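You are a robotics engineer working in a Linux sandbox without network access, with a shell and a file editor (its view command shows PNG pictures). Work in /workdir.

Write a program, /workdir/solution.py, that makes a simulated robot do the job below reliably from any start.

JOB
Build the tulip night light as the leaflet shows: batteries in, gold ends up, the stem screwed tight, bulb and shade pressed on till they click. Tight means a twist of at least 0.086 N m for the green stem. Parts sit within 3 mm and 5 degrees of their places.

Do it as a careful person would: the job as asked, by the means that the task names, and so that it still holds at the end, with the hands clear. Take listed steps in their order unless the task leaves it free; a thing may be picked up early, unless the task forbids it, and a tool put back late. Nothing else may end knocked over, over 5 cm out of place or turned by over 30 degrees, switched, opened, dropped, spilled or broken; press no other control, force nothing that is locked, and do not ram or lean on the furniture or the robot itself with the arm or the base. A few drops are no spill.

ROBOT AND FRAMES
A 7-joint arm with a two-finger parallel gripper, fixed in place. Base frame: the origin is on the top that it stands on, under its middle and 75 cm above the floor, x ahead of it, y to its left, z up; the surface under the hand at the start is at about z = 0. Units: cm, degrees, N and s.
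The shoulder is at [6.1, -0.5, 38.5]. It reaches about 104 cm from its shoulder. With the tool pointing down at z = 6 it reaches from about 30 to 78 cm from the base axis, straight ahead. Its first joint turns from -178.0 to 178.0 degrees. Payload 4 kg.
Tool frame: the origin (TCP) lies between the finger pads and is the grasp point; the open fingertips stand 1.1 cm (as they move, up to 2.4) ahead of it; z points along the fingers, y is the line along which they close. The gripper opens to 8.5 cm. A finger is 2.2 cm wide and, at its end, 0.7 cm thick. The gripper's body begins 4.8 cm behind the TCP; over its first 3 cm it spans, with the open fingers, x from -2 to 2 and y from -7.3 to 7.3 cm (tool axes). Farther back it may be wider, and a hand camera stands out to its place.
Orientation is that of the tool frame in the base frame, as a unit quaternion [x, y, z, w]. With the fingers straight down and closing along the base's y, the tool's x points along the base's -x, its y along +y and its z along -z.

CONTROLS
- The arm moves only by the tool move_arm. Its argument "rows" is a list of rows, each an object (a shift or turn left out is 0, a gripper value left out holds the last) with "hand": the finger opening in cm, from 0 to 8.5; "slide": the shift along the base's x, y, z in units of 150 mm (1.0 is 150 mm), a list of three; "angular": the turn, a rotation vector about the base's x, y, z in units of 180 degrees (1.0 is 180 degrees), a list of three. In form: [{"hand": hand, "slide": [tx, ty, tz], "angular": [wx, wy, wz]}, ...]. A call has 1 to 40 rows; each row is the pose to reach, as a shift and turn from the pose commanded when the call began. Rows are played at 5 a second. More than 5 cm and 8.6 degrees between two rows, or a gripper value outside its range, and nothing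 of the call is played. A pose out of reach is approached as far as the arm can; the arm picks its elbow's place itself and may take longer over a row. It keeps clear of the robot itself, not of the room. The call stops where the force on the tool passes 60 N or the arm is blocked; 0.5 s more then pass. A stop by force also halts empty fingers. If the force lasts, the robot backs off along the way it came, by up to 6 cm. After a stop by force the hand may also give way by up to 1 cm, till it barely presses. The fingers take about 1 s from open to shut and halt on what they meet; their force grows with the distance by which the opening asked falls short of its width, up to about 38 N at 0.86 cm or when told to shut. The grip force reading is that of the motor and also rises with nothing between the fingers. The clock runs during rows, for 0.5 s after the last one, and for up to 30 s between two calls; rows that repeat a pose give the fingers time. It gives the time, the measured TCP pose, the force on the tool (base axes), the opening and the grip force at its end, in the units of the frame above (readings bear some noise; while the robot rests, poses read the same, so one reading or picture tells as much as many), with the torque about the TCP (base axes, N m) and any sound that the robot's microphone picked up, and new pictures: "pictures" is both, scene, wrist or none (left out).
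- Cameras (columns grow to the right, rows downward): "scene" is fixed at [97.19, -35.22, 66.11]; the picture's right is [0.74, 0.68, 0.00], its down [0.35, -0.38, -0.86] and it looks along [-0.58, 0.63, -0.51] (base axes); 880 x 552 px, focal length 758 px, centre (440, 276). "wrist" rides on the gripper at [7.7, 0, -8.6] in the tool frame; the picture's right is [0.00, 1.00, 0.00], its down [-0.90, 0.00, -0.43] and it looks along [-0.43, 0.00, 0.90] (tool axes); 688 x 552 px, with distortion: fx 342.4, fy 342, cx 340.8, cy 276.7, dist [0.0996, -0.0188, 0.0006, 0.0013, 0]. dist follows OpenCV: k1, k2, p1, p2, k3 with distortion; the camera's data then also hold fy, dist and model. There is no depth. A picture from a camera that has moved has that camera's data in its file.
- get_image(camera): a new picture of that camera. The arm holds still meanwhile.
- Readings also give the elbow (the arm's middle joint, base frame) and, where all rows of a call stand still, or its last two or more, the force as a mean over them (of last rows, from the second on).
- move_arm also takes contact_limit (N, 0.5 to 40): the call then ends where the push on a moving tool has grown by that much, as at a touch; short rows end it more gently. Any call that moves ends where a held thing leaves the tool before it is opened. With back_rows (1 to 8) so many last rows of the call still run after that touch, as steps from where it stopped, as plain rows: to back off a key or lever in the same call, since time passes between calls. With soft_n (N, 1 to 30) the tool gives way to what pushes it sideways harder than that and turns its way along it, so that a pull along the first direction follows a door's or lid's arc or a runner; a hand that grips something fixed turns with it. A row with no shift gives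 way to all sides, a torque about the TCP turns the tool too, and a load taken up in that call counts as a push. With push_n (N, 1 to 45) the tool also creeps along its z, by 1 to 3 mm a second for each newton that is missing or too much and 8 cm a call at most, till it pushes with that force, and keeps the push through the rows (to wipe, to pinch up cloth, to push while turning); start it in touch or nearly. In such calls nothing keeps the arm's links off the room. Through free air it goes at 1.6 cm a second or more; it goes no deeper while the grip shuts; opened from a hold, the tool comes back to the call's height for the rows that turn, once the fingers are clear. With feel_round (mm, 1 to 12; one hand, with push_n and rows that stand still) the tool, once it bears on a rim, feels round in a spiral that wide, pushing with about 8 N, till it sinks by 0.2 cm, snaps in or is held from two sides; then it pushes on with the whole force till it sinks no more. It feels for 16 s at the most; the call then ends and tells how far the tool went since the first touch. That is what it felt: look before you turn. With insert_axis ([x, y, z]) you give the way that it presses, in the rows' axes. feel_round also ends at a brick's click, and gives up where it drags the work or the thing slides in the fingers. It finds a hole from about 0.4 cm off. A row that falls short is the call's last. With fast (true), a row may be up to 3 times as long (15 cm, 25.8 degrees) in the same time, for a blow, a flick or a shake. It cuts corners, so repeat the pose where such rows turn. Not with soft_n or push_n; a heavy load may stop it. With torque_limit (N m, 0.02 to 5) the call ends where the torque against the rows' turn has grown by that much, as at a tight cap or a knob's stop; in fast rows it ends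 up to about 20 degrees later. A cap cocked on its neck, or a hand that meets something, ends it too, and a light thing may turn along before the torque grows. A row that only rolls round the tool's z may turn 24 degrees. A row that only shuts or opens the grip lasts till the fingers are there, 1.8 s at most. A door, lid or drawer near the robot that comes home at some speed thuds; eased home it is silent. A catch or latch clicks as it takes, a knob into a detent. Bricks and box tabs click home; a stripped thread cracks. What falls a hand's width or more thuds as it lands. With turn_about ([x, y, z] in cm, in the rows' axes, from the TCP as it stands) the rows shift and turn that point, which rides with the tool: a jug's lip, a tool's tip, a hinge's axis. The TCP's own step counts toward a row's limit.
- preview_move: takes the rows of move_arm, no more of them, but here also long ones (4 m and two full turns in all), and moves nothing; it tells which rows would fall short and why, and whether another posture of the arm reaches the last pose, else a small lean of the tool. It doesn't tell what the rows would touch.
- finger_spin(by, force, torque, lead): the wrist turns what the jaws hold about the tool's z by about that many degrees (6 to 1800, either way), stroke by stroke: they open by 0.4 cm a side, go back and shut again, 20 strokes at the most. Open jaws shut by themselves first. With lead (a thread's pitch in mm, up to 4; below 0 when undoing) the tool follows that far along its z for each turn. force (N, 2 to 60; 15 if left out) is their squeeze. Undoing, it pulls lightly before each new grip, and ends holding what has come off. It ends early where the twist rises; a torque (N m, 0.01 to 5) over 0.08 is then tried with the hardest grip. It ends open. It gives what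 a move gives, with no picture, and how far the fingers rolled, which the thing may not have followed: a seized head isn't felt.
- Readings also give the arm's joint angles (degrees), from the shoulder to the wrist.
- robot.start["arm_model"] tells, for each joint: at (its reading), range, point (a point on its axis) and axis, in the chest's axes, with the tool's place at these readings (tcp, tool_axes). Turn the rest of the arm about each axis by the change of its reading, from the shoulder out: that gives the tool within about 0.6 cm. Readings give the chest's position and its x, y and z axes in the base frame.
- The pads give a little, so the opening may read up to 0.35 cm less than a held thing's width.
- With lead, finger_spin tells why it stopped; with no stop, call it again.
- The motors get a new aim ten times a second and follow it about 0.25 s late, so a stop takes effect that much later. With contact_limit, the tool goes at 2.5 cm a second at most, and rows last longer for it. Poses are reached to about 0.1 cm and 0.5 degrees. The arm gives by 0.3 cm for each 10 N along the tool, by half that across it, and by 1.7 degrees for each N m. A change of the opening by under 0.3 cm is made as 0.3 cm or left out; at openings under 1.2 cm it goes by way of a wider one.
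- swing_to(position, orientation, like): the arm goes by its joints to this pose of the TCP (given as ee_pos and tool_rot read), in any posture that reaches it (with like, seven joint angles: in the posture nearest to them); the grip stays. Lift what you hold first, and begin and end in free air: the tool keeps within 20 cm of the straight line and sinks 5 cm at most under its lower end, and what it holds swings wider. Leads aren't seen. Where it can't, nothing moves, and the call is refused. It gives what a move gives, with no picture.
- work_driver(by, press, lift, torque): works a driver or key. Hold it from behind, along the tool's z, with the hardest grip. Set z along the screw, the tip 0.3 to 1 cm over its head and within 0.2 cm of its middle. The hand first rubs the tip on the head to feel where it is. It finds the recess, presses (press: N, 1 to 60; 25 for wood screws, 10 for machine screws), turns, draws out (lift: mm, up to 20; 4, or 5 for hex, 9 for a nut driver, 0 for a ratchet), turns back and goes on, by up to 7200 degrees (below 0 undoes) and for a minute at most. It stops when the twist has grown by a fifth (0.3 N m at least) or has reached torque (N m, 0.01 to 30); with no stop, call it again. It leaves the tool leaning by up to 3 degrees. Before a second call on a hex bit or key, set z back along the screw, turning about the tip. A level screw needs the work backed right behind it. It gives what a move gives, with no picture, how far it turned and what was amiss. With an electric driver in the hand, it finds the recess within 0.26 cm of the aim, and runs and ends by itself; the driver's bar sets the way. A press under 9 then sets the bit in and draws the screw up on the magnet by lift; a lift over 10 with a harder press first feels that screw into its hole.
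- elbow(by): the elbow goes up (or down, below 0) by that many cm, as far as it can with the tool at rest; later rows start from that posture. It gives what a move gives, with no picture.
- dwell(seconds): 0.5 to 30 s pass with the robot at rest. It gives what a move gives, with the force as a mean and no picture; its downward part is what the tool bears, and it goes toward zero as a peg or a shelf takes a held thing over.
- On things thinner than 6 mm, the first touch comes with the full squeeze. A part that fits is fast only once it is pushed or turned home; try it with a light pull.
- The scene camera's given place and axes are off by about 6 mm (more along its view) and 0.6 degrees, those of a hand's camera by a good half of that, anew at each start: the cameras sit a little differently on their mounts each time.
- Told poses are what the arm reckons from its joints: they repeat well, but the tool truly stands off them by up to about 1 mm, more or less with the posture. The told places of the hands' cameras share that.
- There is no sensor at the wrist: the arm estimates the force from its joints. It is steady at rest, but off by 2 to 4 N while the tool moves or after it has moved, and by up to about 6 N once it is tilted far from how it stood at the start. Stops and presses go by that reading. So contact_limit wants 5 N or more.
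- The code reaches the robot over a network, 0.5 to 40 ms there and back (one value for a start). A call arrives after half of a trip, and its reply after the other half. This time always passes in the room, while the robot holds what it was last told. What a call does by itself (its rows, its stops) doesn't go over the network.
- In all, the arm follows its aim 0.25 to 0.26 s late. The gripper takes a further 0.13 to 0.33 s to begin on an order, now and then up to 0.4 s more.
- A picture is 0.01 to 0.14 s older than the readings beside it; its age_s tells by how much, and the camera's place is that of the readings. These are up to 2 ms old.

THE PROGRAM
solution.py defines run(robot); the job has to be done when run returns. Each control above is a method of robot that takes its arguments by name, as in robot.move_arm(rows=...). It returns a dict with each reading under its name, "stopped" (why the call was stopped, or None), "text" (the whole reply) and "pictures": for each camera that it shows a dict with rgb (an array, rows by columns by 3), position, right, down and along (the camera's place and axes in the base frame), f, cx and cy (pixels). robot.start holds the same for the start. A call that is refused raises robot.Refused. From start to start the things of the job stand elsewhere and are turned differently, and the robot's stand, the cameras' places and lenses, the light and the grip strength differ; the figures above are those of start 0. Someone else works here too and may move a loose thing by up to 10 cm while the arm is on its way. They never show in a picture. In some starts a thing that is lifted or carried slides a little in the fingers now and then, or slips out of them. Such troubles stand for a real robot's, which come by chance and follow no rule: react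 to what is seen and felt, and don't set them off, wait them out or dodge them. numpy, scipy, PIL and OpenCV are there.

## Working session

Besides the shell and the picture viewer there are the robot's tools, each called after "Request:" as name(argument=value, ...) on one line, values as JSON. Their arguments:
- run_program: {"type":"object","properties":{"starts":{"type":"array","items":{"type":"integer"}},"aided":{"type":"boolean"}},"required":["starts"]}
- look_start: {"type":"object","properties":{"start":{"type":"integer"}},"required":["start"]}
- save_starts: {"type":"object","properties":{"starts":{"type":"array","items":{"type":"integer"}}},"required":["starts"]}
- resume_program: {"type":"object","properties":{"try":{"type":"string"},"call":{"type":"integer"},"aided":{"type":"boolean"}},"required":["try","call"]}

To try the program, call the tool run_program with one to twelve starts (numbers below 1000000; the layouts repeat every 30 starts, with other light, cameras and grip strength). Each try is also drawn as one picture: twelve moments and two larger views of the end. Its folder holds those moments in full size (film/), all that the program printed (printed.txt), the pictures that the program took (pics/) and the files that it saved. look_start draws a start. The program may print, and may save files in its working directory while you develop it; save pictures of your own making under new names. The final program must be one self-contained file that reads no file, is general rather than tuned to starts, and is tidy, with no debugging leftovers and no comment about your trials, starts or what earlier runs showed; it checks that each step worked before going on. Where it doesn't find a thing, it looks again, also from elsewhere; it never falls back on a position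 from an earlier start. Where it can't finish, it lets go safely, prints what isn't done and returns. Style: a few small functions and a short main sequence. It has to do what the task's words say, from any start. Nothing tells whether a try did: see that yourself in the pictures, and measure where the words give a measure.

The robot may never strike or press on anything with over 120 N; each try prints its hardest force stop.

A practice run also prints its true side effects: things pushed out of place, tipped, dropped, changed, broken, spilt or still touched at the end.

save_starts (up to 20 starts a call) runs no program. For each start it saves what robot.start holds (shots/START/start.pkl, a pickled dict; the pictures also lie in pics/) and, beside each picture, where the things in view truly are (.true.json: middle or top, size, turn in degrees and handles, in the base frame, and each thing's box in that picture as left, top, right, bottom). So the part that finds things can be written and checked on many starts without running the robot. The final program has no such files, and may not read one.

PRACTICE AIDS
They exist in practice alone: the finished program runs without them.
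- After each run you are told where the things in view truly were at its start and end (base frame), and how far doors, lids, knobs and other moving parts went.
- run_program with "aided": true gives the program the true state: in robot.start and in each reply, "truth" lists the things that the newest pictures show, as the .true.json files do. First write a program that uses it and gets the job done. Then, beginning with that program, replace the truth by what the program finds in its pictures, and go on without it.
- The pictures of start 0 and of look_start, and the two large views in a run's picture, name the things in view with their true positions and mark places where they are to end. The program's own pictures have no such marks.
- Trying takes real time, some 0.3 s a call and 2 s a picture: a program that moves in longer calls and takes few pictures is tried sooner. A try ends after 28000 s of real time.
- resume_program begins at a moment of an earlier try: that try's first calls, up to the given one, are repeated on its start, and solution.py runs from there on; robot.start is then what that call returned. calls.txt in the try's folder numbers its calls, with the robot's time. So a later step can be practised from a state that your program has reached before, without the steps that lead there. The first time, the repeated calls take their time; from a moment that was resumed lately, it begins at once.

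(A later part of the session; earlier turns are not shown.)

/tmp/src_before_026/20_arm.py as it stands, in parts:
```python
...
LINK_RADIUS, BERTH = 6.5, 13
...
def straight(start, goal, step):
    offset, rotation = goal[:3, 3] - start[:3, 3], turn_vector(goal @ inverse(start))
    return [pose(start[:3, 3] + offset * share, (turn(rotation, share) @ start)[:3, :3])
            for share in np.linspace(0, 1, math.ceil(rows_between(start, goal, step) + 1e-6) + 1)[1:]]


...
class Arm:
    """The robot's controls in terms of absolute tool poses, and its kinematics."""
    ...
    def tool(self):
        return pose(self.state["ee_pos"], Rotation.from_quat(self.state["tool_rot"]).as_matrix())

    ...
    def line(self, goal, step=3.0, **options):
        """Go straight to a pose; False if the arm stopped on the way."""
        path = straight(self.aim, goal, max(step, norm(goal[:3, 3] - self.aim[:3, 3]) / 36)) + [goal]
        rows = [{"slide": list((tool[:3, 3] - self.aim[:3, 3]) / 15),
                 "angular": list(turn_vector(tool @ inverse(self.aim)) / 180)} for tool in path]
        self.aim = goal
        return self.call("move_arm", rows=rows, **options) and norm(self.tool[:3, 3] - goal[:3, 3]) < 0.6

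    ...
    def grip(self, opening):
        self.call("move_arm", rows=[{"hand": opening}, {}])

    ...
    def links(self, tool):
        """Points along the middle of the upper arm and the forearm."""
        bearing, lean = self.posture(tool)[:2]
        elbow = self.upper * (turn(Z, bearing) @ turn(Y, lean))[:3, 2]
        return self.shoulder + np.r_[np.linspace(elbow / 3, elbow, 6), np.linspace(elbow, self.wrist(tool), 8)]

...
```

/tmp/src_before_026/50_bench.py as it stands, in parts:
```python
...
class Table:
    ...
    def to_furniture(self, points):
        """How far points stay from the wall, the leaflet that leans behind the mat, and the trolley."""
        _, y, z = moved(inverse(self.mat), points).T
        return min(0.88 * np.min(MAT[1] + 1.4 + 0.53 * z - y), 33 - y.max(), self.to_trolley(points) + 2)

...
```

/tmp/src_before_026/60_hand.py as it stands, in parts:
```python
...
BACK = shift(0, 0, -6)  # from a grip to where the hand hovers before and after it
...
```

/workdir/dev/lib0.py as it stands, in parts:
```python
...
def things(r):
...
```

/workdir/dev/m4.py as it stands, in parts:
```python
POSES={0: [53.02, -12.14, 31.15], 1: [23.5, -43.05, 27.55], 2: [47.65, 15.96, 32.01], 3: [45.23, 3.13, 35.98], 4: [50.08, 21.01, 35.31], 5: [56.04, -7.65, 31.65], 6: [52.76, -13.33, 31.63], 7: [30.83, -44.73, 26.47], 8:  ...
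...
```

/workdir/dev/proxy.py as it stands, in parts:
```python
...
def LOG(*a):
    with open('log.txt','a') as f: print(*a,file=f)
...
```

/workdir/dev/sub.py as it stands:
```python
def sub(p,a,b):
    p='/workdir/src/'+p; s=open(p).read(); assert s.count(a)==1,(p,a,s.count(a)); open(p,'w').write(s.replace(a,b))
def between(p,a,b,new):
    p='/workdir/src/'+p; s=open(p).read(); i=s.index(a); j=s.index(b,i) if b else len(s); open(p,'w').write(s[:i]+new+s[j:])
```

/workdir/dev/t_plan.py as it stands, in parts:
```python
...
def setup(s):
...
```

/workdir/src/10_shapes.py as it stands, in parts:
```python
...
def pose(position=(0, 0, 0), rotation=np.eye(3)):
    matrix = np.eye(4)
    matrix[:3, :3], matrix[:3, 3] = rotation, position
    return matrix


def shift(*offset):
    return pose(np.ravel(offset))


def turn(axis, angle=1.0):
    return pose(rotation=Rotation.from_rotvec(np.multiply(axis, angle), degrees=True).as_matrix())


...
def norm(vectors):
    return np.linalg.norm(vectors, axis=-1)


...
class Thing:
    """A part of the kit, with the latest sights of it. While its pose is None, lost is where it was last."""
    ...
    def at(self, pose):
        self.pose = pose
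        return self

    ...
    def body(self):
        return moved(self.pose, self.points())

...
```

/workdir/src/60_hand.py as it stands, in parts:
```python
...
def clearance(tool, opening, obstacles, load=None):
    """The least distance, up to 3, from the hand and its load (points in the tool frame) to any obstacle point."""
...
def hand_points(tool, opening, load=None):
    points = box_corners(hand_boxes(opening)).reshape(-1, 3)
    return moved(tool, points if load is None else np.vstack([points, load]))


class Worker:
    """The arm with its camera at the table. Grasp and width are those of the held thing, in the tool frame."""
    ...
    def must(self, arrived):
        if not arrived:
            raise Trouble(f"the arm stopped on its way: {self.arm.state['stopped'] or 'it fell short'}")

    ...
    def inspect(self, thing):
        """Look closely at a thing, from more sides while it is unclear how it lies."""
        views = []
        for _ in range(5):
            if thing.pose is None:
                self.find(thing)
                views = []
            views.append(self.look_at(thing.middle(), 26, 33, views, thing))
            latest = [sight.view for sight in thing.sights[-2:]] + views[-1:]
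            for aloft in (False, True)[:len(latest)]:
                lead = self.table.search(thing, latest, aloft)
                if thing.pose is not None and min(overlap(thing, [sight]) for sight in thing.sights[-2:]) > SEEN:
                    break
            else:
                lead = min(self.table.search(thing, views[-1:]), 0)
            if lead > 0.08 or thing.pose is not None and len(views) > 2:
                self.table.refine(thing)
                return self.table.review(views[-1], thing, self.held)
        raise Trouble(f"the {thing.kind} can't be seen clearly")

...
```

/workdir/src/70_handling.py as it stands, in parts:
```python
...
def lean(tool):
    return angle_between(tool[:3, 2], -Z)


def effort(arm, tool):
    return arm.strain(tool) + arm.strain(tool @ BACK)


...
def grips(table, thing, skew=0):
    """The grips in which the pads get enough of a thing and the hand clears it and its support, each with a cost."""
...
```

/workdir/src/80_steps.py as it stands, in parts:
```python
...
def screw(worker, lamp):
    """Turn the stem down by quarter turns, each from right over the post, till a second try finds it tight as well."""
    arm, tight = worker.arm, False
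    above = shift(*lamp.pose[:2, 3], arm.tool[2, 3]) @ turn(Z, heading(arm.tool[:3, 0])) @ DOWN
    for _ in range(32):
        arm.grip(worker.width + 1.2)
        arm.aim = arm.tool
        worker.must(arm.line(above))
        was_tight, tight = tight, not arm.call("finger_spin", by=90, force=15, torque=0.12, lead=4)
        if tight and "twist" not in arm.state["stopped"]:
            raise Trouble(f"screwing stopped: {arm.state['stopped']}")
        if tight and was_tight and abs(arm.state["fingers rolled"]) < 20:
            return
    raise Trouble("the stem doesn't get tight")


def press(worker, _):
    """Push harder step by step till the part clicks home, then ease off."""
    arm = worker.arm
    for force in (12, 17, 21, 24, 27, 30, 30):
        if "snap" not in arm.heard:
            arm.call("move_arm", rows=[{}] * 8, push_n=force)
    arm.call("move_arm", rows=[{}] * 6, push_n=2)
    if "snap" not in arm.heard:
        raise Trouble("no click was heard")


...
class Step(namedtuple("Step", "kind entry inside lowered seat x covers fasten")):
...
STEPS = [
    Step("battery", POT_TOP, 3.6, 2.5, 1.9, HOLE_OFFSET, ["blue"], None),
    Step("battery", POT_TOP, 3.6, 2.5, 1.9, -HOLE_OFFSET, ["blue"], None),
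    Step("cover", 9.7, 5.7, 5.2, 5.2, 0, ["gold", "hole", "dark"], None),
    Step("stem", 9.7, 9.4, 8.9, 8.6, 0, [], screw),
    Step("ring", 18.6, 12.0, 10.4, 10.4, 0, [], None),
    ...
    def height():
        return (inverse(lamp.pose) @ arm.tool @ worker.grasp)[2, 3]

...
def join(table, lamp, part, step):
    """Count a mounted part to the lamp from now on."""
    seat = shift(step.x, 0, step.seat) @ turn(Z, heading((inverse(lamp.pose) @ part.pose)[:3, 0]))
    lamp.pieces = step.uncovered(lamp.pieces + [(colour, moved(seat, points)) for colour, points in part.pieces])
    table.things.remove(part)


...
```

```bash
cd /workdir && python3 - <<'E'
exec(open('/workdir/dev/sub.py').read())
sub('60_hand.py','''            for aloft in (False, True)[:len(latest)]:
''','''            high = self.table.height(thing.body()) > 1.5
            for aloft in (high, not high)[:len(latest)]:
''')
sub('80_steps.py','''        worker.must(arm.line(above))
''','''        worker.must(arm.line(above) or arm.line(above))  # after a push, the first line can end a little off
''')
E
head -c 900 dev/m4.py > /dev/null; python3 - <<'E'
s=open('/workdir/dev/m4.py').read()
poses=s[:s.index('FAULTS=')]
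open('/workdir/dev/m5.py','w').write(poses+'''
KINDS=['battery','cover','stem','ring','bulb','shade']
_run2=run
def run(robot):
    lay=min(POSES,key=lambda s:norm(np.subtract(POSES[s],robot.start['ee_pos']))); todo=[KINDS[lay%6],KINDS[(lay+2+lay//6%3)%6]]; print('FAULT',lay,todo)
    W=[]; _init=Worker.__init__
    def init(w,*a): W.append(w); _init(w,*a)
    Worker.__init__=init; _swing=Arm.swing
    def swing(arm,goal):
        w=W[0]
        if w.held and w.held.kind in todo:
            todo.remove(w.held.kind); LOG('  FAULT slip',w.held.kind)
            mid=straight(arm.aim,goal,1); mid=mid[min(len(mid)-1,4)]; arm.line(mid)
            arm.grip(arm.width+0.9); arm.grip(0); return False
        return _swing(arm,goal)
    Arm.swing=swing
    _run2(robot)
''')
E
dev/build.sh dev/m2.py dev/m5.py
```

```text
1511 solution.py
```

Request:
run_program(starts=[30,31,32,35,39,40,52,53,57,58], aided=true)

```text
start 30: the program ran to its end; ended at 930 s after 394 calls; force stops 0; side effects: none; picture: runs/027_start30/film.png
truly, at the start (base frame, cm): cream lamp pot middle [48.6, 27.1, 5.5], turned 172.0 degrees; blue battery middle [15.3, 33.9, 2.5], turned -42.0 degrees; blue battery middle [62.4, 27.7, 3.1], turned -103.0 degrees; brown battery cover middle [27.0, 38.5, 2.3], turned -27.0 degrees; green leaf ring middle [36.3, 14.7, 3.8], turned 6.0 degrees; green stem middle [50.8, 38.1, 5.6], turned 37.0 degrees; white bulb middle [60.0, 36.2, 2.1], turned 171.0 degrees; purple tulip shade middle [70.5, 43.6, 3.3], turned -76.0 degrees
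truly, at the end (base frame, cm): cream lamp pot middle [48.4, 27.1, 5.5], turned 171.0 degrees; brown battery cover middle [48.4, 27.1, 7.5], turned -34.0 degrees; green leaf ring middle [48.4, 27.1, 14.2], turned -12.0 degrees; green stem middle [48.4, 27.1, 14.2], turned 53.0 degrees; white bulb middle [48.4, 27.1, 19.7], turned -154.0 degrees; purple tulip shade middle [48.4, 27.1, 21.4], turned -36.0 degrees; brown work mat middle [48.0, 29.5, 0.3], turned 0.0 degrees; night light leaflet middle [50.0, 57.5, 13.3], turned 0.0 degrees; battery stand middle [31.0, 25.5, 1.5], turned 0.0 degrees
truly, parts that move: trolley castor turns from 0 (shut) to 360 (open) degrees: 0 at the start, 0 to 0 on the way, 0 at the end; trolley wheel turns from 0 (shut) to 360 (open) degrees: 0 at the start, 0 to 0 on the way, 0 at the end; trolley castor turns from 0 (shut) to 360 (open) degrees: 0 at the start, 0 to 0 on the way, 0 at the end; trolley wheel turns from 0 (shut) to 360 (open) degrees: 0 at the start, 0 to 0 on the way, 0 at the end; trolley castor turns from 0 (shut) to 360 (open) degrees: 0 at the start, 0 to 0 on the way, 0 at the end; trolley wheel turns from 0 (shut) to 360 (open) degrees: 0 at the start, 0 to 0 on the way, 0 at the end
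FAULT 6 ['battery', 'ring']
the arm stopped on its way: it fell short
the battery slipped out of the fingers
the arm stopped on its way: it fell short
the ring slipped out of the fingers
The night light is built.
time 929.5 calls 394

start 31: the program ran to its end; ended at 1162 s after 325 calls; force stops 0; side effects: none; picture: runs/027_start31/film.png
truly, at the start (base frame, cm): cream lamp pot middle [46.3, -23.2, 5.5], turned -49.0 degrees; blue battery middle [53.9, 1.2, 3.1], turned -32.0 degrees; blue battery middle [50.1, -3.6, 3.1], turned 147.0 degrees; brown battery cover middle [41.6, 12.4, 2.3], turned -157.0 degrees; green leaf ring middle [73.0, -35.2, 3.2], turned 115.0 degrees; green stem middle [52.6, -33.4, 5.6], turned -46.0 degrees; white bulb middle [65.3, -13.5, 2.1], turned -149.0 degrees; purple tulip shade middle [37.5, -17.7, 3.3], turned -83.0 degrees; cream trolley middle [25.7, 36.3, 38.2], turned -45.0 degrees; battery stand middle [37.8, -4.2, 1.5], turned -44.0 degrees; trolley castor middle [19.3, 17.0, 2.8], turned to 0.0 degrees (shut 0.0, open 360.0); toy panda middle [56.9, 33.6, 5.0], turned -45.0 degrees; trolley wheel middle [19.0, 16.6, 1.5], turned to 0.0 degrees (shut 0.0, open 360.0); night light leaflet middle [76.6, 5.9, 13.3], turned -45.0 degrees; brown work mat middle [52.8, -13.2, 0.3], turned -44.0 degrees
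truly, at the end (base frame, cm): cream lamp pot middle [46.4, -23.1, 5.5], turned -49.0 degrees; brown battery cover middle [46.4, -23.1, 7.5], turned -177.0 degrees; green leaf ring middle [46.4, -23.1, 14.2], turned 128.0 degrees; green stem middle [46.4, -23.1, 14.2], turned 46.0 degrees; white bulb middle [46.4, -23.1, 19.7], turned 176.0 degrees; purple tulip shade middle [39.2, -18.7, 3.3], turned -60.0 degrees; battery stand middle [37.8, -4.2, 1.5], turned -44.0 degrees; brown work mat middle [52.8, -13.2, 0.3], turned -44.0 degrees; trolley wheel middle [19.0, 16.6, 1.5], turned to 0.0 degrees (shut 0.0, open 360.0); night light leaflet middle [76.6, 5.9, 13.3], turned -45.0 degrees; top white drawer unit drawer middle [52.3, -35.4, -11.1], slid to 0.0 (shut 0.0, open 47.5)
truly, parts that move: trolley castor turns from 0 (shut) to 360 (open) degrees: 0 at the start, 0 to 0 on the way, 0 at the end; trolley wheel turns from 0 (shut) to 360 (open) degrees: 0 at the start, 0 to 0 on the way, 0 at the end; top white drawer unit drawer slides from 0 (shut) to 475 (open) mm: 0 at the start, 0 to 0 on the way, 0 at the end; trolley castor turns from 0 (shut) to 360 (open) degrees: 0 at the start, 0 to 0 on the way, 0 at the end; trolley castor turns from 0 (shut) to 360 (open) degrees: 0 at the start, 0 to 0 on the way, 0 at the end; trolley wheel turns from 0 (shut) to 360 (open) degrees: 0 at the start, 0 to 0 on the way, 0 at the end; trolley wheel turns from 0 (shut) to 360 (open) degrees: 0 at the start, 0 to 0 on the way, 0 at the end
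FAULT 8 ['stem', 'shade']
the arm stopped on its way: it fell short
the stem slipped out of the fingers
the arm stopped on its way: it fell short
the shade slipped out of the fingers
the shade can't be gripped where it is
the shade can't be gripped where it is
the shade can't be gripped where it is
the shade can't be gripped where it is
the shade can't be gripped where it is
the shade can't be gripped where it is
the shade can't be gripped where it is
the shade can't be gripped where it is
the shade can't be gripped where it is
the shade can't be gripped where it is
the shade can't be gripped where it is
the shade can't be gripped where it is
the shade can't be gripped where it is
the shade can't be gripped where it is
Stopped because the shade could not be mounted. Not mounted: shade.
time 1161.8 calls 325

start 32: the program ran to its end; ended at 723 s after 304 calls; force stops 0; side effects: none; picture: runs/027_start32/film.png
truly, at the start (base frame, cm): cream lamp pot middle [63.0, 30.5, 5.5], turned 72.0 degrees; blue battery middle [49.5, 25.0, 3.1], turned -8.0 degrees; blue battery middle [44.7, 38.1, 3.1], turned -151.0 degrees; brown battery cover middle [25.9, 39.7, 2.3], turned 131.0 degrees; green leaf ring middle [39.3, 16.5, 3.8], turned -40.0 degrees; green stem middle [41.9, 26.6, 5.6], turned 39.0 degrees; white bulb middle [74.0, 40.5, 2.1], turned 157.0 degrees; purple tulip shade middle [51.8, 13.8, 3.3], turned 47.0 degrees; night light leaflet middle [49.3, 57.5, 13.3], turned 1.0 degrees; battery stand middle [32.6, 24.7, 1.5], turned 0.0 degrees; brown work mat middle [49.6, 28.8, 0.3], turned 0.0 degrees; toy panda middle [16.5, 64.0, 5.0], turned 0.0 degrees; green toy stand middle [16.5, 63.4, 0.9], turned 3.0 degrees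; yellow toy chick middle [10.0, 62.2, 2.5], turned 10.0 degrees; cream trolley middle [-7.5, 43.8, 38.2], turned 0.0 degrees; trolley castor middle [1.7, 25.7, 2.8], turned to 0.0 degrees (shut 0.0, open 360.0)
truly, at the end (base frame, cm): cream lamp pot middle [63.0, 30.5, 5.5], turned 71.0 degrees; brown battery cover middle [62.9, 30.5, 7.5], turned 96.0 degrees; green leaf ring middle [63.0, 30.6, 14.2], turned 67.0 degrees; green stem middle [63.0, 30.5, 14.2], turned 64.0 degrees; white bulb middle [63.0, 30.5, 19.7], turned 115.0 degrees; purple tulip shade middle [63.0, 30.5, 21.4], turned -20.0 degrees; brown work mat middle [49.6, 28.8, 0.3], turned 0.0 degrees
truly, parts that move: trolley castor turns from 0 (shut) to 360 (open) degrees: 0 at the start, 0 to 0 on the way, 0 at the end; trolley wheel turns from 0 (shut) to 360 (open) degrees: 0 at the start, 0 to 0 on the way, 0 at the end
FAULT 21 ['ring', 'shade']
the arm stopped on its way: it fell short
the ring slipped out of the fingers
the arm stopped on its way: it fell short
the shade slipped out of the fingers
The night light is built.
time 722.8 calls 304

start 35: the program ran to its end; ended at 732 s after 310 calls; force stops 0; side effects: none; picture: runs/027_start35/film.png
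truly, at the start (base frame, cm): cream lamp pot middle [32.3, -12.3, 5.5], turned 152.0 degrees; blue battery middle [49.4, -18.6, 3.1], turned -38.0 degrees; blue battery middle [63.4, -6.1, 3.1], turned 35.0 degrees; brown battery cover middle [43.1, 4.7, 2.3], turned 177.0 degrees; green leaf ring middle [46.1, -11.5, 3.8], turned 133.0 degrees; green stem middle [41.4, -22.0, 5.6], turned -61.0 degrees; white bulb middle [56.9, -11.0, 2.1], turned -76.0 degrees; purple tulip shade middle [66.7, -20.7, 3.3], turned 99.0 degrees; brown work mat middle [48.9, -10.1, 0.3], turned -45.0 degrees; night light leaflet middle [70.3, 11.0, 13.3], turned -46.0 degrees; battery stand middle [34.1, -0.8, 1.5], turned -45.0 degrees
truly, at the end (base frame, cm): cream lamp pot middle [34.7, -13.3, 5.5], turned 152.0 degrees; brown battery cover middle [34.7, -13.3, 7.5], turned 133.0 degrees; green leaf ring middle [34.6, -13.3, 14.2], turned 149.0 degrees; green stem middle [34.7, -13.3, 14.2], turned 24.0 degrees; white bulb middle [34.7, -13.3, 19.7], turned -89.0 degrees; purple tulip shade middle [34.7, -13.3, 21.4], turned 107.0 degrees; brown work mat middle [48.9, -10.1, 0.3], turned -45.0 degrees; battery stand middle [34.1, -0.8, 1.5], turned -45.0 degrees
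truly, parts that move: trolley castor turns from 0 (shut) to 360 (open) degrees: 0 at the start, 0 to 0 on the way, 0 at the end; trolley wheel turns from 0 (shut) to 360 (open) degrees: 0 at the start, 0 to 0 on the way, 0 at the end
FAULT 0 ['battery', 'stem']
the arm stopped on its way: stopped in row 2: the held thing left the tool; the commanded pose is now the measured one
the pot slipped out of the fingers
the arm stopped on its way: it fell short
the battery slipped out of the fingers
the arm stopped on its way: it fell short
the stem slipped out of the fingers
The night light is built.
time 732.2 calls 310

start 39: the program ran to its end; ended at 931 s after 397 calls; force stops 0; side effects: none; picture: runs/027_start39/film.png
truly, at the start (base frame, cm): cream lamp pot middle [29.0, -7.3, 5.5], turned -66.0 degrees; blue battery middle [56.6, -4.9, 3.1], turned -22.0 degrees; blue battery middle [61.0, 2.2, 3.1], turned -95.0 degrees; brown battery cover middle [48.9, -7.1, 2.3], turned 31.0 degrees; green leaf ring middle [67.9, -12.4, 3.8], turned 71.0 degrees; green stem middle [40.4, 4.0, 5.6], turned -129.0 degrees; white bulb middle [49.9, -30.3, 2.1], turned 6.0 degrees; purple tulip shade middle [77.6, -25.8, 2.7], turned -170.0 degrees; brown work mat middle [51.3, -9.5, 0.3], turned -45.0 degrees; night light leaflet middle [73.8, 8.6, 13.3], turned -45.0 degrees; battery stand middle [36.4, -0.3, 1.5], turned -45.0 degrees
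truly, at the end (base frame, cm): cream lamp pot middle [47.3, -20.2, 5.4], turned -67.0 degrees; brown battery cover middle [47.3, -20.1, 7.5], turned 23.0 degrees; green leaf ring middle [47.3, -20.1, 14.2], turned -64.0 degrees; green stem middle [47.3, -20.2, 14.2], turned -140.0 degrees; white bulb middle [47.3, -20.2, 19.7], turned -2.0 degrees; purple tulip shade middle [47.3, -20.2, 21.4], turned 140.0 degrees; brown work mat middle [51.3, -9.5, 0.3], turned -45.0 degrees
truly, parts that move: trolley castor turns from 0 (shut) to 360 (open) degrees: 0 at the start, 0 to 0 on the way, 0 at the end; trolley wheel turns from 0 (shut) to 360 (open) degrees: 0 at the start, 0 to 0 on the way, 0 at the end
FAULT 0 ['battery', 'stem']
the arm stopped on its way: stopped in row 4: the held thing left the tool; the commanded pose is now the measured one
the pot slipped out of the fingers
the arm stopped on its way: it fell short
the battery slipped out of the fingers
the arm stopped on its way: it fell short
the stem slipped out of the fingers
the arm stopped on its way: stopped in row 4: the held thing left the tool; the commanded pose is now the measured one
the stem slipped out of the fingers
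The night light is built.
time 931.0 calls 397

start 40: the program ran to its end; ended at 858 s after 364 calls; force stops 0; side effects: none; picture: runs/027_start40/film.png
truly, at the start (base frame, cm): cream lamp pot middle [56.2, -34.7, 5.5], turned 54.0 degrees; blue battery middle [46.8, -27.4, 3.1], turned -28.0 degrees; blue battery middle [45.7, -6.0, 3.1], turned 103.0 degrees; brown battery cover middle [50.8, 0.3, 2.3], turned -149.0 degrees; green leaf ring middle [63.2, -13.9, 3.8], turned -173.0 degrees; green stem middle [64.6, -39.5, 5.6], turned -139.0 degrees; white bulb middle [60.1, -25.4, 2.1], turned -112.0 degrees; purple tulip shade middle [78.4, -30.1, 3.3], turned 52.0 degrees; battery stand middle [45.9, -12.5, 1.5], turned -44.0 degrees; brown work mat middle [60.8, -21.5, 0.3], turned -44.0 degrees; night light leaflet middle [81.4, 1.2, 13.3], turned -46.0 degrees
truly, at the end (base frame, cm): cream lamp pot middle [56.2, -34.8, 5.5], turned 54.0 degrees; brown battery cover middle [56.2, -34.8, 7.5], turned -172.0 degrees; green leaf ring middle [56.2, -34.8, 14.2], turned -130.0 degrees; green stem middle [56.2, -34.8, 14.2], turned -7.0 degrees; purple tulip shade middle [56.2, -34.8, 21.4], turned 105.0 degrees; brown work mat middle [60.8, -21.5, 0.3], turned -44.0 degrees; battery stand middle [45.9, -12.5, 1.5], turned -44.0 degrees
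truly, parts that move: trolley castor turns from 0 (shut) to 360 (open) degrees: 0 at the start, 0 to 0 on the way, 0 at the end; trolley wheel turns from 0 (shut) to 360 (open) degrees: 0 at the start, 0 to 0 on the way, 0 at the end
FAULT 0 ['battery', 'stem']
the arm stopped on its way: it fell short
the battery slipped out of the fingers
the arm stopped on its way: it fell short
the stem slipped out of the fingers
The night light is built.
time 857.5 calls 364

start 52: the program ran to its end; ended at 774 s after 321 calls; force stops 0; side effects: none; picture: runs/027_start52/film.png
truly, at the start (base frame, cm): cream lamp pot middle [55.9, -15.5, 5.5], turned 134.0 degrees; blue battery middle [62.0, -6.3, 3.1], turned -73.0 degrees; blue battery middle [52.5, -24.4, 3.1], turned -107.0 degrees; brown battery cover middle [51.1, -2.8, 2.3], turned 144.0 degrees; green leaf ring middle [72.2, -21.8, 3.8], turned -25.0 degrees; green stem middle [44.6, -17.6, 5.6], turned 92.0 degrees; white bulb middle [66.5, -26.7, 2.1], turned 169.0 degrees; purple tulip shade middle [46.5, -27.0, 3.3], turned 166.0 degrees; brown work mat middle [51.3, -9.5, 0.3], turned -45.0 degrees; battery stand middle [36.4, -0.3, 1.5], turned -45.0 degrees; night light leaflet middle [74.3, 8.3, 13.3], turned -45.0 degrees
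truly, at the end (base frame, cm): cream lamp pot middle [55.9, -15.4, 5.5], turned 133.0 degrees; brown battery cover middle [55.9, -15.4, 7.5], turned -174.0 degrees; green leaf ring middle [55.9, -15.4, 14.2], turned -44.0 degrees; green stem middle [55.9, -15.4, 14.2], turned 109.0 degrees; purple tulip shade middle [55.9, -15.4, 21.4], turned 179.0 degrees; brown work mat middle [51.3, -9.5, 0.3], turned -45.0 degrees; night light leaflet middle [74.3, 8.3, 13.3], turned -45.0 degrees
truly, parts that move: trolley castor turns from 0 (shut) to 360 (open) degrees: 0 at the start, 0 to 0 on the way, 0 at the end; trolley wheel turns from 0 (shut) to 360 (open) degrees: 0 at the start, 0 to 0 on the way, 0 at the end
FAULT 24 ['battery', 'ring']
the arm stopped on its way: it fell short
the battery slipped out of the fingers
the fingers missed the cover
the arm stopped on its way: it fell short
the ring slipped out of the fingers
The night light is built.
time 774.1 calls 321

start 53: the program ran to its end; ended at 912 s after 373 calls; force stops 0; side effects: none; picture: runs/027_start53/film.png
truly, at the start (base frame, cm): cream lamp pot middle [54.6, -3.5, 5.5], turned -104.0 degrees; blue battery middle [53.0, 7.8, 3.1], turned 168.0 degrees; blue battery middle [35.7, 9.6, 3.1], turned 88.0 degrees; brown battery cover middle [40.4, 16.0, 2.3], turned 14.0 degrees; green leaf ring middle [43.4, -17.8, 3.8], turned -155.0 degrees; green stem middle [76.5, -20.8, 5.6], turned -178.0 degrees; white bulb middle [71.3, -12.9, 2.1], turned 84.0 degrees; purple tulip shade middle [60.1, -23.2, 3.3], turned -35.0 degrees; brown work mat middle [49.7, -11.7, 0.3], turned -47.0 degrees; battery stand middle [35.1, -2.0, 1.5], turned -47.0 degrees
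truly, at the end (base frame, cm): cream lamp pot middle [54.7, -3.5, 5.5], turned -104.0 degrees; brown battery cover middle [54.8, -3.5, 7.5], turned -16.0 degrees; green leaf ring middle [54.8, -3.5, 14.2], turned 78.0 degrees; green stem middle [54.7, -3.5, 14.2], turned -166.0 degrees; white bulb middle [54.7, -3.5, 19.7], turned -139.0 degrees; purple tulip shade middle [54.7, -3.5, 21.4], turned -2.0 degrees; night light leaflet middle [73.8, 8.0, 13.3], turned -45.0 degrees; brown work mat middle [49.7, -11.7, 0.3], turned -47.0 degrees; battery stand middle [35.2, -2.0, 1.5], turned -47.0 degrees
truly, parts that move: top white drawer unit drawer slides from 0 (shut) to 475 (open) mm: 0 at the start, 0 to 0 on the way, 0 at the end; trolley castor turns from 0 (shut) to 360 (open) degrees: 0 at the start, 0 to 0 on the way, 0 at the end; trolley wheel turns from 0 (shut) to 360 (open) degrees: 0 at the start, 0 to 0 on the way, 0 at the end; trolley castor turns from 0 (shut) to 360 (open) degrees: 0 at the start, 0 to 0 on the way, 0 at the end; trolley castor turns from 0 (shut) to 360 (open) degrees: 0 at the start, 0 to 0 on the way, 0 at the end; trolley wheel turns from 0 (shut) to 360 (open) degrees: 0 at the start, 0 to 0 on the way, 0 at the end; trolley wheel turns from 0 (shut) to 360 (open) degrees: 0 at the start, 0 to 0 on the way, 0 at the end
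FAULT 24 ['battery', 'ring']
the arm stopped on its way: it fell short
the battery slipped out of the fingers
the arm stopped on its way: it fell short
the ring slipped out of the fingers
The night light is built.
time 911.9 calls 373

start 57: the program ran to its end; ended at 761 s after 327 calls; force stops 0; side effects: none; picture: runs/027_start57/film.png
truly, at the start (base frame, cm): cream lamp pot middle [43.8, -27.8, 5.5], turned -113.0 degrees; blue battery middle [31.9, -11.1, 3.1], turned -62.0 degrees; blue battery middle [36.1, -16.6, 3.1], turned 140.0 degrees; brown battery cover middle [44.2, 4.4, 2.3], turned 140.0 degrees; green leaf ring middle [61.2, -21.6, 3.8], turned 69.0 degrees; green stem middle [64.6, -31.3, 5.6], turned 73.0 degrees; white bulb middle [72.0, -23.5, 2.1], turned -145.0 degrees; purple tulip shade middle [62.9, -39.3, 3.3], turned -12.0 degrees; battery stand middle [38.8, -4.9, 1.5], turned -46.0 degrees; brown work mat middle [53.4, -14.4, 0.3], turned -46.0 degrees
truly, at the end (base frame, cm): cream lamp pot middle [47.0, -22.9, 5.4], turned -113.0 degrees; brown battery cover middle [47.0, -23.0, 7.5], turned 161.0 degrees; green leaf ring middle [47.0, -23.0, 14.2], turned 67.0 degrees; green stem middle [47.0, -22.9, 14.2], turned 146.0 degrees; white bulb middle [47.0, -22.9, 19.7], turned 177.0 degrees; purple tulip shade middle [47.0, -22.9, 21.4], turned -66.0 degrees; brown work mat middle [53.5, -14.4, 0.3], turned -46.0 degrees; battery stand middle [38.8, -4.9, 1.5], turned -46.0 degrees
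truly, parts that move: trolley castor turns from 0 (shut) to 360 (open) degrees: 0 at the start, 0 to 0 on the way, 0 at the end; trolley wheel turns from 0 (shut) to 360 (open) degrees: 0 at the start, 0 to 0 on the way, 0 at the end
FAULT 14 ['stem', 'battery']
the arm stopped on its way: it fell short
the battery slipped out of the fingers
the arm stopped on its way: it fell short
the stem slipped out of the fingers
The night light is built.
time 761.0 calls 327

start 58: the program ran to its end; ended at 706 s after 300 calls; force stops 0; side effects: none; picture: runs/027_start58/film.png
truly, at the start (base frame, cm): cream lamp pot middle [55.1, 30.9, 5.5], turned -132.0 degrees; blue battery middle [35.5, 39.3, 3.1], turned -160.0 degrees; blue battery middle [45.3, 31.7, 3.1], turned 31.0 degrees; brown battery cover middle [24.0, 39.2, 2.3], turned -16.0 degrees; green leaf ring middle [79.9, 35.0, 3.2], turned -16.0 degrees; green stem middle [60.0, 19.1, 5.6], turned -121.0 degrees; white bulb middle [67.7, 24.6, 2.1], turned -25.0 degrees; purple tulip shade middle [50.5, 11.6, 3.3], turned -4.0 degrees; brown work mat middle [44.5, 28.5, 0.3], turned -1.0 degrees; battery stand middle [27.5, 24.7, 1.5], turned -1.0 degrees; night light leaflet middle [44.2, 57.6, 13.3], turned 2.0 degrees
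truly, at the end (base frame, cm): cream lamp pot middle [55.0, 30.9, 5.5], turned -133.0 degrees; brown battery cover middle [54.9, 30.9, 7.5], turned -37.0 degrees; green leaf ring middle [54.9, 30.9, 14.2], turned 45.0 degrees; green stem middle [55.0, 30.9, 14.2], turned -103.0 degrees; white bulb middle [55.0, 30.9, 19.7], turned -52.0 degrees; purple tulip shade middle [55.0, 30.9, 21.4], turned 34.0 degrees; brown work mat middle [44.5, 28.5, 0.3], turned -1.0 degrees; night light leaflet middle [44.2, 57.6, 13.3], turned 2.0 degrees
truly, parts that move: trolley castor turns from 0 (shut) to 360 (open) degrees: 0 at the start, 0 to 0 on the way, 0 at the end; trolley wheel turns from 0 (shut) to 360 (open) degrees: 0 at the start, 0 to 0 on the way, 0 at the end; trolley castor turns from 0 (shut) to 360 (open) degrees: 0 at the start, 0 to 0 on the way, 0 at the end; trolley wheel turns from 0 (shut) to 360 (open) degrees: 0 at the start, 0 to 0 on the way, 0 at the end; trolley castor turns from 0 (shut) to 360 (open) degrees: 0 at the start, 0 to 0 on the way, 0 at the end; trolley wheel turns from 0 (shut) to 360 (open) degrees: 0 at the start, 0 to 0 on the way, 0 at the end
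FAULT 23 ['shade', 'cover']
the arm stopped on its way: it fell short
the cover slipped out of the fingers
the arm stopped on its way: it fell short
the shade slipped out of the fingers
The night light is built.
time 705.8 calls 300
```

```bash
cd /workdir && for r in 35 39; do grep -B9 -A1 -m1 'held thing left' runs/027_start$r/log.txt | grep -v 'search\|picture\|update' | sed "s/'//g; s/mean force: \[[^]]*\]//; s/  */ /g; s/move_arm/mv/; s/; the commanded.*//" | cut -c1-200; echo; done; python3 - <<'E'
import re
L=open('/workdir/runs/027_start52/log.txt').read().replace("'",'').split('\n')
i=[n for n,l in enumerate(L) if 'choose_grip (cover' in l]
print(i)
for l in L[i[0]-1:i[1]+1]:
    if 'picture' not in l: print(re.sub(' +',' ',re.sub(r'mean force: \[.*?\]|q \[.*?\]','',l))[:170])
E
```

```text
21 mv {rows: 2} t59 [ 32.36 -12.34 14.9 ] F [0.2, 0.3, 0.7] w3.45 q [-27, 28, -1, 134, 1, 18, -48] 
23 mv {rows: 6, contact_limit: 8} t62 [ 32.31 -12.29 8.94] F [0.5, 2.9, 1.8] w3.45 q [-26, 39, -1, 136, 1, 5, -48] 
24 mv {rows: 2} t64 [ 32.31 -12.29 8.94] F [0.4, 2.7, 1.7] w0.99 q [-26, 39, -1, 136, 1, 5, -48] 
25 mv {rows: 4} t66 [ 32.38 -12.3 12.98] F [0.7, 1.6, -8.7] w0.99 q [-25, 31, 0, 135, 0, 13, -48] 
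 >> check_grasp (pot [ 32.49 -12.24 9.32] tilt 0.2 ERR [ 0.19 0.06 -0.18] true tilt 0 dyaw 1, ov 0.85, grasp [0.01 0.03 8.51] axis [-0. -0. -1.]) [0.5s]
 >> choose_landing [1.7s]
27 mv {rows: 4, contact_limit: 15} t70 [ 35.08 -13.57 12.7 ] F [1.9, 1.5, 2.0] w0.00 q [-25, 33, 0, 130, 0, 17, -48] stopped in row 2: the held thing left the tool
 !! set_down TROUBLE the arm stopped on its way: stopped in row 2: the held thing left the tool


 >> inspect (pot [28.98 -7.27 5.45] tilt 0.0 ERR [-0.02 0.03 -0.05] true tilt 0 dyaw -0, ov 0.82) [3.1s]
 >> choose_grip (pot, RESTAGE, lean 20, w, 1.0, 3.4, [29.4 -7.09 8.85]) [2.1s]
19 swing_to {} t60 [31.23 -6.25 14.5 ] F [1.2, 0.8, -0.5] w8.53 q [-3, 35, 0, 125, 14, 39, 15] 
20 mv {rows: 2} t62 [31.22 -6.25 14.5 ] F [1.3, 0.8, -0.5] w3.35 q [-3, 35, 0, 125, 14, 39, 15] 
22 mv {rows: 6, contact_limit: 8} t65 [29.36 -7.11 8.85] F [-0.2, 0.8, 0.1] w3.35 q [-3, 43, 3, 129, 16, 26, 13] 
23 mv {rows: 2} t67 [29.37 -7.2 8.86] F [0.3, -1.5, 0.2] w1.01 q [-3, 43, 3, 129, 17, 26, 13] 
24 mv {rows: 4} t68 [29.4 -7.1 12.88] F [2.3, 0.5, -2.5] w0.00 q [-4, 36, 2, 129, 15, 34, 15] stopped in row 4: the held thing left the tool
25 mv {rows: 3} t69 [29.37 -7.05 15.87] F [0.5, -0.3, -2.3] w0.00 q [-5, 31, 1, 128, 14, 39, 16] 

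[162, 189]
 >> inspect (cover [51.09 -2.71 2.3 ] tilt 0.0 ERR [-0.01 0.09 -0. ] true tilt 0, ov 0.97) [0.7s]
 >> choose_grip (cover, mounts, lean 0, w, 3.05, 5.449999999999999, [51.09 -2.71 5.5 ]) [1.3s]
91 move_arm {rows: 2} t203 [54.01 -4.49 16.97] F [0.7, -0.2, 0.6] w5.40 
92 move_arm {rows: 4, contact_limit: 15} t206 [51.01 -2.72 11.47] F [0.6, -0.2, 0.6] w5.40 
 >> update (True, cover [51.09 -2.71 2.3 ] tilt 0.0 ERR [-0.01 0.09 0. ] true tilt 0, ov 0.98) [0.1s]
94 move_arm {rows: 5, contact_limit: 8} t210 [51.1 -2.73 5.48] F [0.2, -1.2, 1.0] w5.40 
95 move_arm {rows: 2} t212 [51.1 -2.73 5.48] F [0.2, -1.3, 0.8] w0.00 
96 move_arm {rows: 2} t214 [51.1 -2.73 5.48] F [0.1, -1.3, 0.9] w5.47 
97 move_arm {rows: 4} t215 [51.12 -2.72 11.49] F [-0.1, -0.6, -0.6] w5.47 
98 move_arm {rows: 3} t216 [51.12 -2.65 14.54] F [-0.6, -0.2, -1.3] w5.47 
 >> recover [0.0s]
99 move_arm {rows: 2} t218 [51.05 -2.69 14.53] F [-0.2, 0.0, -1.1] w8.47 
100 move_arm {rows: 3, contact_limit: 15} t220 [54.53 -2.8 17.15] F [-0.4, -0.5, -0.6] w8.47 
 >> log failure search Table,search,lambda r,T,t,v,aloft=False:(true_error(TR(),t),lead %.2f%r,q(t,t.sights),len(v),ALOFT*aloft))
 ~~~~~~~^~~~~~
TypeError: cant multiply sequence by non-int of type numpy.bool

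 >> search (cover NONE [[44.8, -6.2, 2.3]], lead 0.00, , 3, ALOFT) [0.0s]
 >> search (cover [44.93 -6.04 2.39] tilt 0.5 ERR [0.13 0.16 0.09] true tilt 0, lead 0.70, ov 0.96, 1, ) [0.0s]
102 swing_to {} t225 [44.51 -9.51 17.19] F [0.3, 0.1, -0.1] w8.47 
 >> log failure search Table,search,lambda r,T,t,v,aloft=False:(true_error(TR(),t),lead %.2f%r,q(t,t.sights),len(v),ALOFT*aloft))
 ~~~~~~~^~~~~~
TypeError: cant multiply sequence by non-int of type numpy.bool

 >> inspect (cover [44.86 -6.07 2.3 ] tilt 0.0 ERR [ 0.06 0.13 -0. ] true tilt 0, ov 0.98) [0.9s]
 >> choose_grip (cover, mounts, lean 0, w, 3.05, 5.449999999999999, [44.86 -6.07 5.5 ]) [0.8s]
```

```bash
cd /workdir && cat > dev/t_near.py <<'E'
exec(open('/workdir/dev/t_plan.py').read())
def lamp_at(w,upto,yaw):
    lamp=[t for t in w.table.things if t.kind=='pot'][0]
    for step in STEPS[:upto]:
        c=[t for t in w.table.things if t.kind==step.kind]
        t=c[0] if c else Thing(step.kind)
        if not c: w.table.things.append(t)
        t.pose=lamp.pose@shift(step.x,0,step.seat); join(w.table,lamp,t,step)
    lamp.pose=shift(lamp.pose[:3,3])@turn(Z,yaw)
    return lamp
if sys.argv[0].endswith('t_near.py'):
  w=setup(1); lamp=lamp_at(w,6,128); t=[t for t in w.table.things if t.kind=='shade'][0].at(shift(39.2,-18.7,0.6))
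  arm,body,obstacles=w.arm,t.body(),w.table.obstacles(t)
  import collections; C=collections.Counter(); best=[]
  for c,g in grips(w.table,t):
    e=effort(arm,g.tool); way=[g.tool,*straight(g.tool,g.tool@BACK,1.5)]
    if e==math.inf: C['strain',round(lean(g.tool),-1)]+=1; continue
    if min(clearance(x,g.opening,body) for x in way)<.2: C['own']+=1; continue
    r=min(clearance(x,g.opening,obstacles) for x in way); d=min(clearance(shift(0,0,h)@way[-1],g.opening,obstacles) for h in (4,8,12))
    l=norm(arm.links(way[0])[:,None]-obstacles).min()-LINK_RADIUS
    best.append((round(min(r,l),2),round(d,2),round(l,1),round(lean(g.tool)),g.opening,round(c,1),round(w.table.height(hand_points(g.tool,g.opening)),2),round(w.table.to_furniture(arm.links(way[0])),1)))
  print(C); print(*sorted(best,reverse=True)[:10],sep='\n')
E
python3 dev/t_near.py | sed 's/np.float64//g'
```

```text
Counter({('strain', 20.0): 132, ('strain', 30.0): 132, ('strain', 40.0): 132, ('strain', 50.0): 128, ('strain', 60.0): 96, ('strain', 10.0): 96, ('strain', 0.0): 16})
((0.29), 3.0, (19.7), 50, 6.1000000000000005, (13.0), (0.92), (13.7))
((0.13), (2.22), (12.0), 10, 7.300000000000001, (8.4), (1.4), (20.1))
((0.13), (2.2), (12.0), 10, 6.1000000000000005, (9.9), (1.07), (20.1))
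((0.13), (2.15), (12.3), 10, 7.300000000000001, (9.6), (1.8), (20.1))
((0.13), (2.13), (12.3), 10, 6.1000000000000005, (11.1), (1.47), (20.1))
((0.06), 3.0, (21.9), 50, 6.1000000000000005, (13.0), (1.04), (29.1))
((0.02), 3.0, (19.7), 50, 7.300000000000001, (11.5), (0.92), (13.7))
((0.0), 3.0, (21.9), 50, 7.300000000000001, (11.5), (1.26), (29.1))
((0.0), 3.0, (20.3), 50, 7.300000000000001, (11.5), (1.26), (28.7))
((0.0), 3.0, (20.3), 50, 6.1000000000000005, (13.0), (1.04), (28.7))
```

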